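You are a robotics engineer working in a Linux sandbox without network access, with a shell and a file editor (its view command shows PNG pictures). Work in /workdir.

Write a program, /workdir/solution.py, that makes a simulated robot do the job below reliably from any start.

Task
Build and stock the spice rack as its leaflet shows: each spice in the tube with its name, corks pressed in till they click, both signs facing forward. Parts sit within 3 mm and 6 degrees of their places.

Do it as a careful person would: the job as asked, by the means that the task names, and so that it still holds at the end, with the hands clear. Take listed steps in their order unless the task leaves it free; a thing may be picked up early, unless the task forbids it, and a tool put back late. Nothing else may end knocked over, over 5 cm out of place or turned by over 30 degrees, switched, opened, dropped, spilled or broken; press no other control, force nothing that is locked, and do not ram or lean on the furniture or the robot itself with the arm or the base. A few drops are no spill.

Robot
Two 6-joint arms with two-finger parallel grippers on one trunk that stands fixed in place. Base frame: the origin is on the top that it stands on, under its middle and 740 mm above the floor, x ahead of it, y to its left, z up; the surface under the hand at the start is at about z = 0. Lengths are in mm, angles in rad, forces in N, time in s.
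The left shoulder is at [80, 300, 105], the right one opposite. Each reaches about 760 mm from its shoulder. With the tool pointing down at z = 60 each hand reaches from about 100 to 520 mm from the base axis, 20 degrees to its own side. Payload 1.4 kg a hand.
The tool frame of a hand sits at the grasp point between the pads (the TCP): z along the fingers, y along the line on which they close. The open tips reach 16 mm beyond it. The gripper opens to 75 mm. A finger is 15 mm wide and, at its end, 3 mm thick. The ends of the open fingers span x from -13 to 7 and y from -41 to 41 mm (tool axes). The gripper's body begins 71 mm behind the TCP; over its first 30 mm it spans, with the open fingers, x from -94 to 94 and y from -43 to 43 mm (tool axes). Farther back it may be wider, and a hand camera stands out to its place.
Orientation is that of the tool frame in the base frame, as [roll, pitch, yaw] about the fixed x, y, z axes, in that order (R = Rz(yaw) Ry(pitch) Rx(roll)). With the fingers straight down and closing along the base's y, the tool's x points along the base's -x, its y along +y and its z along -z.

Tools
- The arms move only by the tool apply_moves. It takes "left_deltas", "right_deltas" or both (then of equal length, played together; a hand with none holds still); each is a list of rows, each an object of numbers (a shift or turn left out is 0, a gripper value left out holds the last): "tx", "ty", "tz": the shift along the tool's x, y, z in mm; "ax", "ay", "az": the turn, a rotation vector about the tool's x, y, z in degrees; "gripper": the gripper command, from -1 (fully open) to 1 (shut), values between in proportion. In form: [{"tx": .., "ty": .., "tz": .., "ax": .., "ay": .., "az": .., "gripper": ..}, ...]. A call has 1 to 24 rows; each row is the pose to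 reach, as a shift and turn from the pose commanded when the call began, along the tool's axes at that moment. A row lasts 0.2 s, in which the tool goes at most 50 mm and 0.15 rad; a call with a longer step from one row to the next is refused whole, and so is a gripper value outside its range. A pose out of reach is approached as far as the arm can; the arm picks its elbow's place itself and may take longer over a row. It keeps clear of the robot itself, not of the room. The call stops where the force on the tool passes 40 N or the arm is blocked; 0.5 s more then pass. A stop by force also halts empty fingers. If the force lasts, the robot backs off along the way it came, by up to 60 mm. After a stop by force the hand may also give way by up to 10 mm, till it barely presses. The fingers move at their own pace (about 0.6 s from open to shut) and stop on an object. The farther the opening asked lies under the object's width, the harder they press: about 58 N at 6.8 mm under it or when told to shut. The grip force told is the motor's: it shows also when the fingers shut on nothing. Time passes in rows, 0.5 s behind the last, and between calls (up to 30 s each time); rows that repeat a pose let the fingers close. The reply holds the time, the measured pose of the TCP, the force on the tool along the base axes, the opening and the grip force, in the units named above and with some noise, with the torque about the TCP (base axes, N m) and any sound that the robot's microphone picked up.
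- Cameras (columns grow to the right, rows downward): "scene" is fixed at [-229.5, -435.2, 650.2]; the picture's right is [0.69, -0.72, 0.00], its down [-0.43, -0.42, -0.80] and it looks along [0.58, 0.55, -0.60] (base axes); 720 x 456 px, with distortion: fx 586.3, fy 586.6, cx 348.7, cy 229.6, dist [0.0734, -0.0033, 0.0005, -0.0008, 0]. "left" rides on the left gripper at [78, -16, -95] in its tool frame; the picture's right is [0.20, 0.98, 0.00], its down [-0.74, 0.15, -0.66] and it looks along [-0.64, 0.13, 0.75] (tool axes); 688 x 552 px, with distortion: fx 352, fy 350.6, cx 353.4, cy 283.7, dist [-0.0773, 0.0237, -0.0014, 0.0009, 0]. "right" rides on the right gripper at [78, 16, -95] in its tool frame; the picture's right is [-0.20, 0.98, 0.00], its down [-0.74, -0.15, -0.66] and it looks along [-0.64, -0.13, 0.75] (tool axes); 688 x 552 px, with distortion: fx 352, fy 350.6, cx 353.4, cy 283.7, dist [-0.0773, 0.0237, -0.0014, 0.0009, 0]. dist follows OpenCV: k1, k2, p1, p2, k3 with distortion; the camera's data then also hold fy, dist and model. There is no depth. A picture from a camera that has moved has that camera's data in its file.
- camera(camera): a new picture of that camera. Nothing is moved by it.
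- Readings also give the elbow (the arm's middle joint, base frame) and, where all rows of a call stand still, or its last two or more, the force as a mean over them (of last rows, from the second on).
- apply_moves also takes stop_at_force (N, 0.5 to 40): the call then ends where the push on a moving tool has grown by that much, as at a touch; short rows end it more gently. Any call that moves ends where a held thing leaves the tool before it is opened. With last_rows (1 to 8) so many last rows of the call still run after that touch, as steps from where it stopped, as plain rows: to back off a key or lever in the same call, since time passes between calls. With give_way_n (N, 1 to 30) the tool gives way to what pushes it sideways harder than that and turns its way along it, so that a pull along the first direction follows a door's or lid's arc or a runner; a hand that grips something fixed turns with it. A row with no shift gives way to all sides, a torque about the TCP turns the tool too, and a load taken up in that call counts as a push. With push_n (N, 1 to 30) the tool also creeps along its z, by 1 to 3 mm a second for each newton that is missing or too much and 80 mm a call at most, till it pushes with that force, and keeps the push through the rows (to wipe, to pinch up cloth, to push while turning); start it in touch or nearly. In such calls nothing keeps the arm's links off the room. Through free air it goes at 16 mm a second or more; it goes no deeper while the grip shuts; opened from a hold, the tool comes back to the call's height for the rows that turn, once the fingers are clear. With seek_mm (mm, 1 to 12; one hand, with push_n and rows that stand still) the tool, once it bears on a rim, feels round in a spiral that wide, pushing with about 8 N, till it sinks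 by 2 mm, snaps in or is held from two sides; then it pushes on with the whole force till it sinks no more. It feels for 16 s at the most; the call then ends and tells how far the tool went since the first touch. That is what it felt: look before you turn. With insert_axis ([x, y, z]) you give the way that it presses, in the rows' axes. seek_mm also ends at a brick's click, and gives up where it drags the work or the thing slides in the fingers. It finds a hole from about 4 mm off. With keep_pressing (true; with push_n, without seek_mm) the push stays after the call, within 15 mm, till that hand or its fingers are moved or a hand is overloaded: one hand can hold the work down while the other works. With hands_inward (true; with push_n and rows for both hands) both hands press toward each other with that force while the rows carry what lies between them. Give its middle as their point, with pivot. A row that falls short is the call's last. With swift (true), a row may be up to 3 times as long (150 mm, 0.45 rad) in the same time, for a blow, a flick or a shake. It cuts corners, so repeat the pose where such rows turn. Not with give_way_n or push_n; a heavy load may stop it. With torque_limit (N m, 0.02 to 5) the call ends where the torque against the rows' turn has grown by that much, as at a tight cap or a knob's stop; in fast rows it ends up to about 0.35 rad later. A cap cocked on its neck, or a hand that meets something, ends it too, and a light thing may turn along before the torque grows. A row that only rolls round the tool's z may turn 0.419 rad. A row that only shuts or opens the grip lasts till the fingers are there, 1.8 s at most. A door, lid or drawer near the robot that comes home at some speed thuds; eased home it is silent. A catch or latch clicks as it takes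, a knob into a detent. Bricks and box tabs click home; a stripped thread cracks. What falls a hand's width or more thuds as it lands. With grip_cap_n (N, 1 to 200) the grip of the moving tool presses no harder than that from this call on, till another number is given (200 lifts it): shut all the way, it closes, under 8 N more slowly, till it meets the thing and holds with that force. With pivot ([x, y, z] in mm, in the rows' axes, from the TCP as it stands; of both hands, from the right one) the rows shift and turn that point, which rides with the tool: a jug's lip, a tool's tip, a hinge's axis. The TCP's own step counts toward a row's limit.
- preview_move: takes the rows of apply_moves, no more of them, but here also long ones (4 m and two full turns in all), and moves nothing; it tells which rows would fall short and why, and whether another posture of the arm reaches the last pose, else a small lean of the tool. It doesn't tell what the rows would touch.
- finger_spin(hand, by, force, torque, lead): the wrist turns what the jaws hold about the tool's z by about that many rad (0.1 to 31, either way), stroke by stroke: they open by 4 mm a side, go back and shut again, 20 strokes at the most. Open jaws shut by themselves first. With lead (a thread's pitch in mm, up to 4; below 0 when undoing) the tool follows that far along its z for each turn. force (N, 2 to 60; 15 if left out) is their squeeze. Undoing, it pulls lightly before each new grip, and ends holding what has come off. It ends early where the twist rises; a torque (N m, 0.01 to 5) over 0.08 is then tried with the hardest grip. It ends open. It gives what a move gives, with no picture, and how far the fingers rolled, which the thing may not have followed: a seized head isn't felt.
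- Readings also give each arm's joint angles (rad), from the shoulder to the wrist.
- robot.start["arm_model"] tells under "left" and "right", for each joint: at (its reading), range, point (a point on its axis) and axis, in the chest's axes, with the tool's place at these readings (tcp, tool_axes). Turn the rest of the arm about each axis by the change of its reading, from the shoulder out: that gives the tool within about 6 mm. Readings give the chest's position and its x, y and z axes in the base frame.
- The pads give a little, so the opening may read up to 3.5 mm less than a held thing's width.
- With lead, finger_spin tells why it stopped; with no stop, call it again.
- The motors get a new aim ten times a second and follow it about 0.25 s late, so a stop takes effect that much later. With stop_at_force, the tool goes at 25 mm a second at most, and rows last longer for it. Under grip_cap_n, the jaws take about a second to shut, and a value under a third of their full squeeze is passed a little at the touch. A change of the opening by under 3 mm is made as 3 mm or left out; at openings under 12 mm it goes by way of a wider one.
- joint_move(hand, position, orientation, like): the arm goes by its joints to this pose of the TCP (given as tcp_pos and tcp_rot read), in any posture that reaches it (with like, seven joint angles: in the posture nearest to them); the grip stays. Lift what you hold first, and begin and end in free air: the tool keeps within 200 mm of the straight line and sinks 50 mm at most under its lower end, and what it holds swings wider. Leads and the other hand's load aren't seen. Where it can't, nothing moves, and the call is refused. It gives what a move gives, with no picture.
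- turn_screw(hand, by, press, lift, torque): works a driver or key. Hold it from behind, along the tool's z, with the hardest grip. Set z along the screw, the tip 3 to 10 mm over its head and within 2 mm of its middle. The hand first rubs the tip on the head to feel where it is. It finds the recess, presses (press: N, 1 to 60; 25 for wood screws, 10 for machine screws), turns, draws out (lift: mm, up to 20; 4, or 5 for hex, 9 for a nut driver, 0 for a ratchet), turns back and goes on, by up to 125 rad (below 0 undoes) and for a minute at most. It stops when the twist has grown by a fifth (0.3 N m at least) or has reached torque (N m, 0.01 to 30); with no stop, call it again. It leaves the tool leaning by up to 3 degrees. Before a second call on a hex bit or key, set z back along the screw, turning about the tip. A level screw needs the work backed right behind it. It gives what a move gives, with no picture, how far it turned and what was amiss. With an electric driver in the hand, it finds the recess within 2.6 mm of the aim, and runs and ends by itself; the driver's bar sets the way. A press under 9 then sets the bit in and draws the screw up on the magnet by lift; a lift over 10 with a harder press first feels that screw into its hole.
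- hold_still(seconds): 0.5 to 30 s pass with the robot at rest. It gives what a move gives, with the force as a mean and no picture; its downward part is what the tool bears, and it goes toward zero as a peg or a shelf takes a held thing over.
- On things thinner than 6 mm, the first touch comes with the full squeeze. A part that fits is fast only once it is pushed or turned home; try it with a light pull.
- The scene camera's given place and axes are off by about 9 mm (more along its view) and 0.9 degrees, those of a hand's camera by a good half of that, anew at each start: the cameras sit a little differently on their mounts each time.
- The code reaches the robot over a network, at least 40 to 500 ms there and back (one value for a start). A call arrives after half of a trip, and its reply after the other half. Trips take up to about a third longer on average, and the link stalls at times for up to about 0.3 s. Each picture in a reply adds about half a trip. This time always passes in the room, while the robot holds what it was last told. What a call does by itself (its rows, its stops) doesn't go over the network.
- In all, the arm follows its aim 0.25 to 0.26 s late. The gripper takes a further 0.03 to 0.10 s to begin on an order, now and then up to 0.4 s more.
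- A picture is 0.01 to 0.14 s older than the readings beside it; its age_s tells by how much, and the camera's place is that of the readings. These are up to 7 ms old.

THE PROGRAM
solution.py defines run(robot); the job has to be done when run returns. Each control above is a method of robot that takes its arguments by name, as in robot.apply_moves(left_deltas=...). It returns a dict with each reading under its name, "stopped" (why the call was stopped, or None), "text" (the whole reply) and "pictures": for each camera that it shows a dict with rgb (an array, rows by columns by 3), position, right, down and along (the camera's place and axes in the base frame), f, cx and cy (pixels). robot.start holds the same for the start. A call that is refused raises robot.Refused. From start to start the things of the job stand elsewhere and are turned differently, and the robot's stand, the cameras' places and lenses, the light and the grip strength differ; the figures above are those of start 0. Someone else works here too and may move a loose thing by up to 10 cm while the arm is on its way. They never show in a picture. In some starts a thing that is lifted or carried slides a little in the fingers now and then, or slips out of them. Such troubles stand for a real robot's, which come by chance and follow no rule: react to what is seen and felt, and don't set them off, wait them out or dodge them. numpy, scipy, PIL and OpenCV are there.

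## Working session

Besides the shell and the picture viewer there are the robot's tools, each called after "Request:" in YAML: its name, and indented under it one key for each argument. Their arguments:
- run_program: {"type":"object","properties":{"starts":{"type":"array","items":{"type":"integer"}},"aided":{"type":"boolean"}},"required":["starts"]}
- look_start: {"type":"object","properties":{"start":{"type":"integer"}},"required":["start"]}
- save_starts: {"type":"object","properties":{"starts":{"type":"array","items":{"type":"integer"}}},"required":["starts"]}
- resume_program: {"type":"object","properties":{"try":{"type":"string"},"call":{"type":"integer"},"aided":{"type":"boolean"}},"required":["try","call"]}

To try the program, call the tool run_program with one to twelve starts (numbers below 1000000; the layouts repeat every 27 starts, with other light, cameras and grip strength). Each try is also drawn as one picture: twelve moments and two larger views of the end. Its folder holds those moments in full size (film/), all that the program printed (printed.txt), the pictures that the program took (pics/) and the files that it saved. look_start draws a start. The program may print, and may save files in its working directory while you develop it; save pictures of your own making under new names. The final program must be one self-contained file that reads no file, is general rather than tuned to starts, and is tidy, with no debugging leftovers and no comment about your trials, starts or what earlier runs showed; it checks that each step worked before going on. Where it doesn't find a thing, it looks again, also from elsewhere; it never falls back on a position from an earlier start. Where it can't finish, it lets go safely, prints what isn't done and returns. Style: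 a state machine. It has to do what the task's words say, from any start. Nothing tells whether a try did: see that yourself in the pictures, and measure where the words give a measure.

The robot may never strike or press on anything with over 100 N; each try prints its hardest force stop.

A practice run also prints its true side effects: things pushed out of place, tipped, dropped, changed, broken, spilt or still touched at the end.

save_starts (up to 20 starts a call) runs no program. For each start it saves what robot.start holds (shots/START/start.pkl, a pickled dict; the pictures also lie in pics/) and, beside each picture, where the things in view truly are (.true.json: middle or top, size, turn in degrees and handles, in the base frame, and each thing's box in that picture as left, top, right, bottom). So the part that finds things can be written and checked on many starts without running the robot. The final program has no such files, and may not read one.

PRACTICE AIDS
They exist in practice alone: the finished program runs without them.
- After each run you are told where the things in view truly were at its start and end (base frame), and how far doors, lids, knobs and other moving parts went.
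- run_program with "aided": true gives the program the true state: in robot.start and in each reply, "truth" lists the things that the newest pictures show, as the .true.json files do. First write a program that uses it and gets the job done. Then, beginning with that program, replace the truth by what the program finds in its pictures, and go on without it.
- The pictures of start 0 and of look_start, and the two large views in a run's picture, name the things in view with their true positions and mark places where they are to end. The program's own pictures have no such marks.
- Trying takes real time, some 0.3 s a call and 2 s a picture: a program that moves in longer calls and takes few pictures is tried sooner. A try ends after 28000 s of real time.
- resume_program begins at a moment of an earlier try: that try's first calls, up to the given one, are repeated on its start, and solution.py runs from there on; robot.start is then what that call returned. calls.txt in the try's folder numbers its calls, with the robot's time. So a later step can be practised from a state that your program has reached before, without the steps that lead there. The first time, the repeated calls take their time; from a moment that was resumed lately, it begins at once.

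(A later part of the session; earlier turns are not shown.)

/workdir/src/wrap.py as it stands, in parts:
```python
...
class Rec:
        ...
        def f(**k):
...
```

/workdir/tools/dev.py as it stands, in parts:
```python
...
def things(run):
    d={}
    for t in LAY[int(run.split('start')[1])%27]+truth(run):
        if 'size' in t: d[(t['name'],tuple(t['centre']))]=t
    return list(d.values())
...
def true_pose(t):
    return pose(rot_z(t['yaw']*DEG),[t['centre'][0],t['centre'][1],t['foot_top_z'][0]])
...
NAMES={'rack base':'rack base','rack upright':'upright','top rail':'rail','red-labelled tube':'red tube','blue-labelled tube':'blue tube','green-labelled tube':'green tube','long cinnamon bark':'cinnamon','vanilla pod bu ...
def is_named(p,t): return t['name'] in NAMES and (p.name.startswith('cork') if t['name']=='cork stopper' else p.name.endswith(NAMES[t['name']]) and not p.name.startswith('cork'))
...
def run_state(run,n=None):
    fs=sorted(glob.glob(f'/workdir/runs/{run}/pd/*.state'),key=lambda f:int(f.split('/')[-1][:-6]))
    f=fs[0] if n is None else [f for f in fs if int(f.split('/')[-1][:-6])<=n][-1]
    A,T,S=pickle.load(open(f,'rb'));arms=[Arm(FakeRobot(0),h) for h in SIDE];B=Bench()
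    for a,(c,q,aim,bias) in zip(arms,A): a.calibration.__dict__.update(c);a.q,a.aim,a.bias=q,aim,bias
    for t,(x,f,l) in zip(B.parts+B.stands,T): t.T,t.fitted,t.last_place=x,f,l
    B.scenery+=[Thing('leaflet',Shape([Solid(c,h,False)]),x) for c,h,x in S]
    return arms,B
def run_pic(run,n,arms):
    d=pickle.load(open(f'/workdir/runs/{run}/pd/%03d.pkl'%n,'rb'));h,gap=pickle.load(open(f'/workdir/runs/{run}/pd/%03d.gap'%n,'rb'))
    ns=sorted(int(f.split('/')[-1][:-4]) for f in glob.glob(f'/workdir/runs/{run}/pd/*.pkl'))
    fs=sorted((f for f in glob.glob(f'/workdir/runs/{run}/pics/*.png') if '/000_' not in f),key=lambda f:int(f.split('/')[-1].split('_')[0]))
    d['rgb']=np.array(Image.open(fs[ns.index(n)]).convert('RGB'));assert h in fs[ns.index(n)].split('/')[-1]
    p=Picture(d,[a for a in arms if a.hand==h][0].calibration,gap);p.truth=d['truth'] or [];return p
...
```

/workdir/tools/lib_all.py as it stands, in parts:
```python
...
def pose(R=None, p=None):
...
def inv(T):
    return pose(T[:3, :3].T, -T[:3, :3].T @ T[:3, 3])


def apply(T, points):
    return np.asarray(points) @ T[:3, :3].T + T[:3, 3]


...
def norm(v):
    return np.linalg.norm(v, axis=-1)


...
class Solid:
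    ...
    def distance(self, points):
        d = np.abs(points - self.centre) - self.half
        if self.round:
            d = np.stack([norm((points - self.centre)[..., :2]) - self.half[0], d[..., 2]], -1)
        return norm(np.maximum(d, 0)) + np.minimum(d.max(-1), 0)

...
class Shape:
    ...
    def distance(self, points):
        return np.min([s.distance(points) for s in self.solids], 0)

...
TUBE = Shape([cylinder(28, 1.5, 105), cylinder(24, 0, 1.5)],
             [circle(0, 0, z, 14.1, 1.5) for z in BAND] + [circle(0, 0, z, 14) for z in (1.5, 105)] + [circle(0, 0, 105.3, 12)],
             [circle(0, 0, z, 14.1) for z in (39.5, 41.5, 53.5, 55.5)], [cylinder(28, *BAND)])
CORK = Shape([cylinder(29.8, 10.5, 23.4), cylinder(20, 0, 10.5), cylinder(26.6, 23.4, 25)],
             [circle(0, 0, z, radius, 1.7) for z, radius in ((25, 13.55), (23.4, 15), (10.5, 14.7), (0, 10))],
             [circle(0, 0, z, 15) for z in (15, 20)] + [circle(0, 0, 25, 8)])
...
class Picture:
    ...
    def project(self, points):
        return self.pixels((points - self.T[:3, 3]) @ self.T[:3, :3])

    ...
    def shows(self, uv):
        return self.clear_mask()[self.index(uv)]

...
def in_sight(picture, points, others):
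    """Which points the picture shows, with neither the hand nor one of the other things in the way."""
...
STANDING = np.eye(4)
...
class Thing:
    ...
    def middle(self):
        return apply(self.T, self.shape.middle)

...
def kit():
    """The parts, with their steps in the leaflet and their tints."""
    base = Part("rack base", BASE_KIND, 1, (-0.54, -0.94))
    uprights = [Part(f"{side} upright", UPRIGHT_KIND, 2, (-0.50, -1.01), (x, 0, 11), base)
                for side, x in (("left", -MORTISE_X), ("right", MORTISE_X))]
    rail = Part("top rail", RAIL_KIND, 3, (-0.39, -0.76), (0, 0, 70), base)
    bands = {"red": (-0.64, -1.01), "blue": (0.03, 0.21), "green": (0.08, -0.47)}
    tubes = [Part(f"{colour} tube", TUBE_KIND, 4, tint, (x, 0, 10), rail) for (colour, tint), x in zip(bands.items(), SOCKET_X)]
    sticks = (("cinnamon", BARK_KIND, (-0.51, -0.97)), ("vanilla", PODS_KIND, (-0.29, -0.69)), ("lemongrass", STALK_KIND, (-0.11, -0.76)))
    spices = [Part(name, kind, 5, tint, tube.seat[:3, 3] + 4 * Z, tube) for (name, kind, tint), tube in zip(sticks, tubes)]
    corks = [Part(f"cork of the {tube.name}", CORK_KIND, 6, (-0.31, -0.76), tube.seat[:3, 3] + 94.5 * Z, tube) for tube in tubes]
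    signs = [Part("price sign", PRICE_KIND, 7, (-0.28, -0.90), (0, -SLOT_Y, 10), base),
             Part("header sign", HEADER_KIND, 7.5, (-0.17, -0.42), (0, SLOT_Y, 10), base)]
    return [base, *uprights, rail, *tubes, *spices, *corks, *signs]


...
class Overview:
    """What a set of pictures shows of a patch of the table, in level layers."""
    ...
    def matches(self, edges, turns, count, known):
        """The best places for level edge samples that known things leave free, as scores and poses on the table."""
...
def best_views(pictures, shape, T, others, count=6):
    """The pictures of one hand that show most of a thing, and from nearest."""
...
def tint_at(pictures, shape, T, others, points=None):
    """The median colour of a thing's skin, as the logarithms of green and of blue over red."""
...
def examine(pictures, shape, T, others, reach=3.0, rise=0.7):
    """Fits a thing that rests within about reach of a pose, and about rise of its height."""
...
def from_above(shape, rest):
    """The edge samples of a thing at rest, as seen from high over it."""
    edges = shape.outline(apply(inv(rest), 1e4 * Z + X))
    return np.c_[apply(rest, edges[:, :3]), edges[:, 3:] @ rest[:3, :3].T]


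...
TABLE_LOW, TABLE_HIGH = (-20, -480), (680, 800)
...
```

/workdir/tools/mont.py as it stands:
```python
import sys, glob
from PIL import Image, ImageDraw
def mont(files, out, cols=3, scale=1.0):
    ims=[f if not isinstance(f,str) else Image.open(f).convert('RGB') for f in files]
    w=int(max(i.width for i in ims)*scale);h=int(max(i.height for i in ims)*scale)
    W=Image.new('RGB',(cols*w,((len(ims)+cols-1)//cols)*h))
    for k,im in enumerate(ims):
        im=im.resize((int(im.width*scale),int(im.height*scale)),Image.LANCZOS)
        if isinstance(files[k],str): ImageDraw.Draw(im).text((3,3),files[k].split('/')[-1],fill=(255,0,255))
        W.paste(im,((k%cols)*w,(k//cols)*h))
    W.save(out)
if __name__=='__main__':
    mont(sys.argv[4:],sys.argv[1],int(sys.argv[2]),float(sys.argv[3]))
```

```bash
cd /workdir; cat > tools/surv.py <<'E'
from dev import *
for run in sys.argv[1:]:
    arms,B=run_state(run)
    ns=sorted(int(f.split('/')[-1][:-4]) for f in glob.glob(f'runs/{run}/pd/*.gap'))[:24]
    P=[run_pic(run,n,arms) for n in ns];tr={}
    for p in P:
        for t in p.truth:
            if t['name'] in NAMES: tr[t['name'],*[round(v/8) for v in t['centre'][:2]]]=t
    tr=list(tr.values());out=[]
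    for part in B.parts:
        ts=[t for t in tr if is_named(part,t)]
        if part.T is None or not any(norm(part.middle()[:2]-t['centre'][:2])<12 for t in ts):
            s=part.name.replace('cork of the','cork').split()[0]+(':none' if part.T is None else ':FALSE%d,%d sup%.2f'%(*part.middle()[:2],examine(P,part.shape,part.T,B.things(part)).support))
            for t in ts:
                if not any(q.T is not None and is_named(q,t) and norm(q.middle()[:2]-t['centre'][:2])<12 for q in B.parts):
                    e=examine(P,part.shape,true_pose(t),B.things(part),5);s+=' true%d,%d sup%.2f %s'%(*t['centre'][:2],e.support,e.in_view)
            out.append(s)
    if out: print(run,'L%d'%(int(run.split('start')[1])%27),*out,sep=' | ')
E
tools/par tools/surv.py $(cd runs; ls -d 024_* 026_* 028_* 029_*)
```

```text
024_start57 | L3 | cork:none true521,125 sup0.51 True
024_start61 | L7 | cork:none true492,-188 sup0.63 True
024_start63 | L9 | cork:none true249,-9 sup0.38 True
024_start74 | L20 | cork:none true544,1 sup0.57 True
026_start104 | L23 | cork:none true517,109 sup0.55 True
026_start91 | L10 | cork:none true466,-19 sup0.43 True
028_start84 | L3 | cork:none true521,125 sup0.46 True
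028_start102 | L21 | cork:none true622,-121 sup0.55 True
028_start98 | L17 | blue:none true538,359 sup0.67 True
029_start112 | L4 | left:FALSE451,-134 sup0.29 true377,-163 sup0.67 True | top:FALSE377,-162 sup0.24 true190,159 sup0.56 True | red:FALSE190,159 sup0.22 true164,298 sup0.67 True | blue:FALSE163,298 sup0.73 true433,325 sup0.67 True | green:FALSE433,326 sup0.70 true239,15 sup0.65 True | cinnamon:FALSE239,15 sup0.37 true428,266 sup0.81 True | vanilla:FALSE428,266 sup0.52 true338,273 sup0.53 True | lemongrass:FALSE338,273 sup0.46 true248,281 sup0.63 True | cork:FALSE249,281 sup0.28 true313,28 sup0.56 True | price:FALSE313,28 sup0.18 true310,-135 sup0.00 False | header:FALSE310,-134 sup0.27 true451,-135 sup0.54 True
029_start61 | L7 | left:FALSE427,-145 sup0.25 true355,-181 sup0.71 True | top:FALSE356,-180 sup0.19 true245,56 sup0.66 True | red:FALSE245,56 sup0.23 true180,321 sup0.59 True | blue:FALSE180,322 sup0.64 true436,304 sup0.55 True | green:FALSE437,304 sup0.62 true353,363 sup0.60 True | cinnamon:FALSE354,364 sup0.34 true438,244 sup0.70 True | vanilla:FALSE438,244 sup0.50 true348,241 sup0.44 True | lemongrass:FALSE348,242 sup0.42 true258,239 sup0.55 True | cork:FALSE258,240 sup0.20 true492,-188 sup0.43 True | price:none true286,-160 sup0.00 False | header:FALSE286,-159 sup0.26 true425,-145 sup0.62 True
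029_start80 | L26 | left:FALSE391,-108 sup0.30 true325,-154 sup0.60 True | top:FALSE325,-155 sup0.14 true173,97 sup0.69 True | red:FALSE171,96 sup0.28 true397,362 sup0.57 True | blue:FALSE397,363 sup0.62 true260,98 sup0.54 True | green:FALSE260,98 sup0.55 true302,363 sup0.58 True | cinnamon:FALSE302,364 sup0.32 true427,249 sup0.75 True | vanilla:FALSE427,249 sup0.55 true337,249 sup0.48 False | lemongrass:FALSE337,250 sup0.41 true247,249 sup0.52 True | cork:FALSE247,250 sup0.28 true236,40 sup0.48 True | price:FALSE236,39 sup0.24 true253,-145 sup0.00 False | header:FALSE253,-145 sup0.20 true389,-108 sup0.64 True
029_start95 | L14 | left:FALSE450,64 sup0.29 true377,93 sup0.57 True | top:FALSE376,92 sup0.35 true260,263 sup0.70 True | red:FALSE258,262 sup0.26 true100,451 sup0.51 True | blue:FALSE97,452 sup0.61 true456,561 sup0.54 True | green:FALSE456,562 sup0.62 true337,564 sup0.59 True | cinnamon:FALSE337,565 sup0.34 true416,439 sup0.81 True | vanilla:FALSE415,439 sup0.61 true326,442 sup0.00 False | lemongrass:FALSE325,442 sup0.43 true236,444 sup0.51 True | cork:FALSE235,445 sup0.30 true139,146 sup0.56 True | price:FALSE135,145 sup0.25 true310,65 sup0.00 False | header:FALSE310,63 sup0.26 true451,65 sup0.56 True
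029_start117 | L9 | left:FALSE452,65 sup0.28 true377,93 sup0.55 True | top:FALSE377,93 sup0.36 true172,273 sup0.69 True | red:FALSE172,274 sup0.22 true141,440 sup0.56 True | blue:FALSE141,442 sup0.60 true150,555 sup0.51 True | green:FALSE151,557 sup0.60 true519,503 sup0.56 True | cinnamon:FALSE520,504 sup0.30 true427,449 sup0.81 True | vanilla:FALSE428,450 sup0.61 true337,449 sup0.52 True | lemongrass:FALSE337,450 sup0.47 true247,449 sup0.53 True | cork:FALSE248,451 sup0.27 true181,51 sup0.42 True | price:FALSE179,50 sup0.21 true310,65 sup0.00 False | header:FALSE310,65 sup0.27 true451,65 sup0.64 True
029_start72 | L18 | left:FALSE445,153 sup0.28 true366,131 sup0.66 True | top:FALSE366,131 sup0.19 true284,376 sup0.70 True | red:FALSE283,377 sup0.25 true147,425 sup0.58 True | blue:FALSE145,426 sup0.63 true203,438 sup0.41 True | green:FALSE202,439 sup0.45 true83,597 sup0.49 True | cinnamon:FALSE81,603 sup0.35 true427,549 sup0.65 True | vanilla:FALSE427,550 sup0.55 true337,549 sup0.05 False | lemongrass:FALSE337,551 sup0.47 true247,549 sup0.60 True | cork:FALSE247,551 sup0.25 true217,103 sup0.50 True | price:FALSE216,102 sup0.18 true302,165 sup0.00 False | header:FALSE301,165 sup0.24 true442,153 sup0.55 True
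029_start84 | L3 | left:FALSE452,163 sup0.35 true377,193 sup0.57 True | top:FALSE376,192 sup0.35 true227,361 sup0.61 True | red:FALSE225,360 sup0.29 true307,669 sup0.48 True | blue:FALSE307,673 sup0.51 true122,507 sup0.56 True | green:FALSE119,507 sup0.58 true178,535 sup0.55 True | cinnamon:FALSE176,535 sup0.31 true427,549 sup0.87 True | vanilla:FALSE425,548 sup0.51 true337,549 sup0.00 False | lemongrass:FALSE335,548 sup0.47 true247,549 sup0.59 True | cork:FALSE245,548 sup0.28 true521,125 sup0.34 True | price:none true310,165 sup0.38 False | header:FALSE309,164 sup0.29 true451,165 sup0.59 True
029_start98 | L17 | left:FALSE414,-125 sup0.28 true337,-146 sup0.62 True | top:FALSE337,-145 sup0.19 true255,84 sup0.69 True | red:FALSE255,83 sup0.23 true166,315 sup0.61 True | blue:FALSE165,314 sup0.71 true538,359 sup0.65 True | green:none true174,166 sup0.59 True | cinnamon:FALSE173,166 sup0.34 true427,249 sup0.77 True | vanilla:FALSE427,249 sup0.47 true337,249 sup0.00 False | lemongrass:FALSE337,249 sup0.47 true247,249 sup0.56 True | cork:FALSE247,249 sup0.27 true161,-187 sup0.66 True | price:FALSE161,-187 sup0.15 true273,-112 sup0.00 False | header:FALSE273,-111 sup0.27 true413,-125 sup0.72 True
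```

```bash
cd /workdir; cat > /tmp/a.py <<'E'
from dev import *
C={'028_start98':(TUBE,538,359),'028_start102':(CORK,622,-121),'028_start84':(CORK,521,125),'024_start61':(CORK,492,-188),'024_start74':(CORK,544,1),'026_start104':(CORK,517,109),'026_start91':(CORK,466,-19),'024_start63':(CORK,249,-9)}
for run in sys.argv[1:]:
    shape,x,y=C[run]
    arms,B=run_state(run)
    ns=sorted(int(f.split('/')[-1][:-4]) for f in glob.glob(f'runs/{run}/pd/*.gap'))[:24]
    P=[run_pic(run,n,arms) for n in ns];O=Overview(P,TABLE_LOW,TABLE_HIGH)
    others=B.things()
    m=O.matches(from_above(shape,STANDING),999,400,[])
    r=[(k,s) for k,(s,T) in enumerate(m) if norm(T[:2,3]-(x,y))<10]
    m=O.matches(from_above(shape,STANDING),999,400,others)
    r2=[(k,s,T[:2,3],round(examine(P,shape,T,others).support,2)) for k,(s,T) in enumerate(m) if norm(T[:2,3]-(x,y))<10]
    T=pose(None,(x,y,0));pts=apply(T,shape.cloud)
    print(run,r,r2,'top',[s for s,_ in m[:12:3]],'near',min((round(t.shape.distance(apply(inv(t.T),np.array([x,y,5.])))),t.name) for t in others),
      'shown',sum(p.shows(p.project(pts)).mean()>.5 for p in P),'free',sum(in_sight(p,pts,others).mean()>.5 for p in P),'false sups',[round(examine(P,shape,T,others).support,2) for s,T in m[:30]])
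E
tools/par /tmp/a.py 028_start98 028_start102 028_start84 024_start61 024_start74 026_start104 026_start91 024_start63
```

```text
024_start74 [(44, 820)] [(22, 820, array([542.5,   0. ]), 0.57)] top [1972, 1344, 1121, 998] near (67, 'leaflet') shown 14 free 9 false sups [0.38, 0.34, 0.29, 0.3, 0.27, 0.29, 0.41, 0.25, 0.26, 0.26, 0.31, 0.32, 0.34, 0.23, 0.25, 0.31, 0.2, 0.25, 0.22, 0.31, 0.25, 0.34, 0.57, 0.26, 0.31, 0.16, 0.22, 0.15, 0.3, 0.27]
024_start61 [(113, 573)] [(66, 573, array([ 490., -190.]), 0.63)] top [1351, 1197, 999, 963] near (39, 'card stand') shown 10 free 5 false sups [0.32, 0.27, 0.26, 0.29, 0.18, 0.3, 0.11, 0.35, 0.31, 0.36, 0.28, 0.27, 0.34, 0.24, 0.31, 0.32, 0.36, 0.32, 0.38, 0.3, 0.26, 0.32, 0.28, 0.39, 0.39, 0.4, 0.21, 0.26, 0.37, 0.19]
024_start63 [(12, 1200)] [(2, 1200, array([247.5, -10. ]), 0.38)] top [1999, 1192, 1128, 1055] near (46, 'card stand') shown 12 free 12 false sups [0.42, 0.38, 0.38, 0.25, 0.28, 0.27, 0.27, 0.28, 0.26, 0.27, 0.4, 0.45, 0.29, 0.25, 0.31, 0.0, 0.26, 0.22, 0.31, 0.31, 0.19, 0.3, 0.37, 0.34, 0.2, 0.33, 0.16, 0.33, 0.21, 0.29]
026_start91 [(284, 411)] [(162, 411, array([465. , -17.5]), 0.44)] top [1307, 1167, 979, 926] near (52, 'card stand') shown 14 free 6 false sups [0.26, 0.34, 0.28, 0.31, 0.3, 0.26, 0.33, 0.28, 0.14, 0.0, 0.36, 0.28, 0.31, 0.22, 0.35, 0.2, 0.2, 0.31, 0.28, 0.32, 0.25, 0.19, 0.27, 0.4, 0.34, 0.3, 0.05, 0.29, 0.29, 0.2]
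026_start104 [(22, 1061)] [(9, 1061, array([517.5, 110. ]), 0.56)] top [2360, 1748, 1419, 1061] near (69, 'leaflet') shown 13 free 8 false sups [0.36, 0.35, 0.34, 0.36, 0.38, 0.14, 0.29, 0.27, 0.21, 0.56, 0.36, 0.28, 0.23, 0.29, 0.36, 0.32, 0.23, 0.26, 0.05, 0.0, 0.24, 0.23, 0.18, 0.31, 0.26, 0.3, 0.36, 0.34, 0.21, 0.31]
028_start98 [(2, 1626)] [(0, 1626, array([537.5, 360. ]), 0.67)] top [1626, 935, 824, 748] near (54, 'leaflet') shown 6 free 6 false sups [0.67, 0.34, 0.45, 0.33, 0.24, 0.35, 0.22, 0.3, 0.33, 0.34, 0.38, 0.43, 0.3, 0.29, 0.31, 0.24, 0.27, 0.43, 0.25, 0.31, 0.29, 0.31, 0.37, 0.22, 0.33, 0.35, 0.27, 0.32, 0.28, 0.28]
028_start84 [(89, 581)] [(43, 581, array([520., 125.]), 0.46)] top [2062, 1440, 1269, 918] near (49, 'card stand') shown 12 free 6 false sups [0.44, 0.33, 0.33, 0.33, 0.37, 0.27, 0.31, 0.22, 0.31, 0.24, 0.34, 0.32, 0.0, 0.44, 0.0, 0.13, 0.41, 0.25, 0.34, 0.34, 0.26, 0.37, 0.4, 0.33, 0.0, 0.15, 0.36, 0.23, 0.0, 0.24]
028_start102 [(153, 533)] [(83, 533, array([ 615. , -117.5]), 0.55)] top [1277, 1172, 958, 936] near (100, 'leaflet') shown 12 free 6 false sups [0.38, 0.3, 0.32, 0.3, 0.46, 0.29, 0.25, 0.32, 0.36, 0.32, 0.33, 0.3, 0.46, 0.24, 0.39, 0.11, 0.35, 0.37, 0.34, 0.37, 0.34, 0.24, 0.39, 0.29, 0.27, 0.36, 0.32, 0.36, 0.4, 0.34]
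```

```bash
cd /workdir; grep sightings runs/028_start98/trace.txt | head -8 | cut -c1-150; cat > /tmp/a.py <<'E'
from dev import *
run='028_start98'
arms,B=run_state(run)
ns=sorted(int(f.split('/')[-1][:-4]) for f in glob.glob(f'runs/{run}/pd/*.gap'))[:24]
P=[run_pic(run,n,arms) for n in ns];others=B.things()
T=pose(None,(537.5,360,0));e=examine(P,TUBE,T,others);print(e.tint,e.support)
V=best_views(P,TUBE,T,others);ims=[]
for p in V:
    print(tint_at([p],TUBE,e.T,others),in_sight(p,apply(e.T,TUBE.skin),others).mean())
    u,v=p.project(apply(e.T,50*Z)).astype(int);im=np.pad(p.rgb,((80,80),(80,80),(0,0)))[v:v+160,u:u+160];ims.append(cv2.resize(im[::-1,::-1],None,fx=1.4,fy=1.4))
Image.fromarray(np.hstack(ims)).save('view/a.png')
E
tools/py /tmp/a.py; cat runs/0{24,26,28}*/trace.txt | grep "sightings.*tube" | grep -o "[0-9]*@[-0-9,]*([-0-9,]*)" | sed 's/@.*(/ /; s/[,)]/ /g' | awk '$2>-15 && $3>-20 {printf "%s(%s,%s) ",$1,$2,$3}'
```

```text
   sightings top rail 85@254,83,0(-35,-74)
   sightings header sign 72@414,-124,4(-11,-31)
   sightings left upright 76@342,-89,6(-49,-101) 68@337,-145,6(-47,-94)
   sightings price sign 79@273,-111,5(-24,-82)
   sightings cinnamon 83@427,249,3(-50,-88) 69@337,249,4(-26,-57) 68@247,249,4(-5,-68)
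   sightings red tube 71@165,315,2(-73,-106) 63@173,166,1(1,-38)
   sightings cork of the red tube 72@138,-35,1(-28,-71) 66@79,-100,1(-26,-66) 63@161,-186,1(-25,-67)
   sightings blue tube 52@149,341,0(-4,-19)
[0.28 0.68] 0.6667112824611959
[0.25 0.63] 1.0
[0.35 0.81] 1.0
[0.27 0.67] 1.0
[0.23 0.59] 1.0
[0.31 0.74] 0.8333333333333334
69(-6,-8) 68(7,30) 70(6,31) 70(-1,10) 74(-3,-1) 77(16,45) 60(-2,2) 54(-8,-16) 63(-9,-16) 66(12,36) 62(-2,0) 65(5,27) 76(5,18) 76(13,41) 69(12,35) 65(-4,8) 66(15,42) 69(18,49) 65(-2,7) 67(-5,-3) 59(-4,-6) 64(-7,-9) 56(-7,-5) 71(10,36) 68(11,35) 75(-1,5) 75(0,11) 74(2,20) 65(-5,2) 58(-3,1) 62(-2,-2) 69(4,28) 65(12,33) 52(-4,-19) 46(0,-3) 
```

```bash
cd /workdir; ls; wc -l lib/*.py
```

```text
lib
lib_014
lib_019
lib_025
lib_028
lib_old_e3
pics
runs
shots
solution.py
src
start0
tools
trace.txt
view
   220 lib/10_geometry.py
    68 lib/20_hand.py
   149 lib/30_shapes.py
   219 lib/40_vision.py
   194 lib/50_calibrate.py
   228 lib/60_parts.py
   193 lib/65_find.py
   192 lib/70_arm.py
   311 lib/75_bench.py
   411 lib/80_plan.py
   577 lib/90_job.py
  2762 total
```

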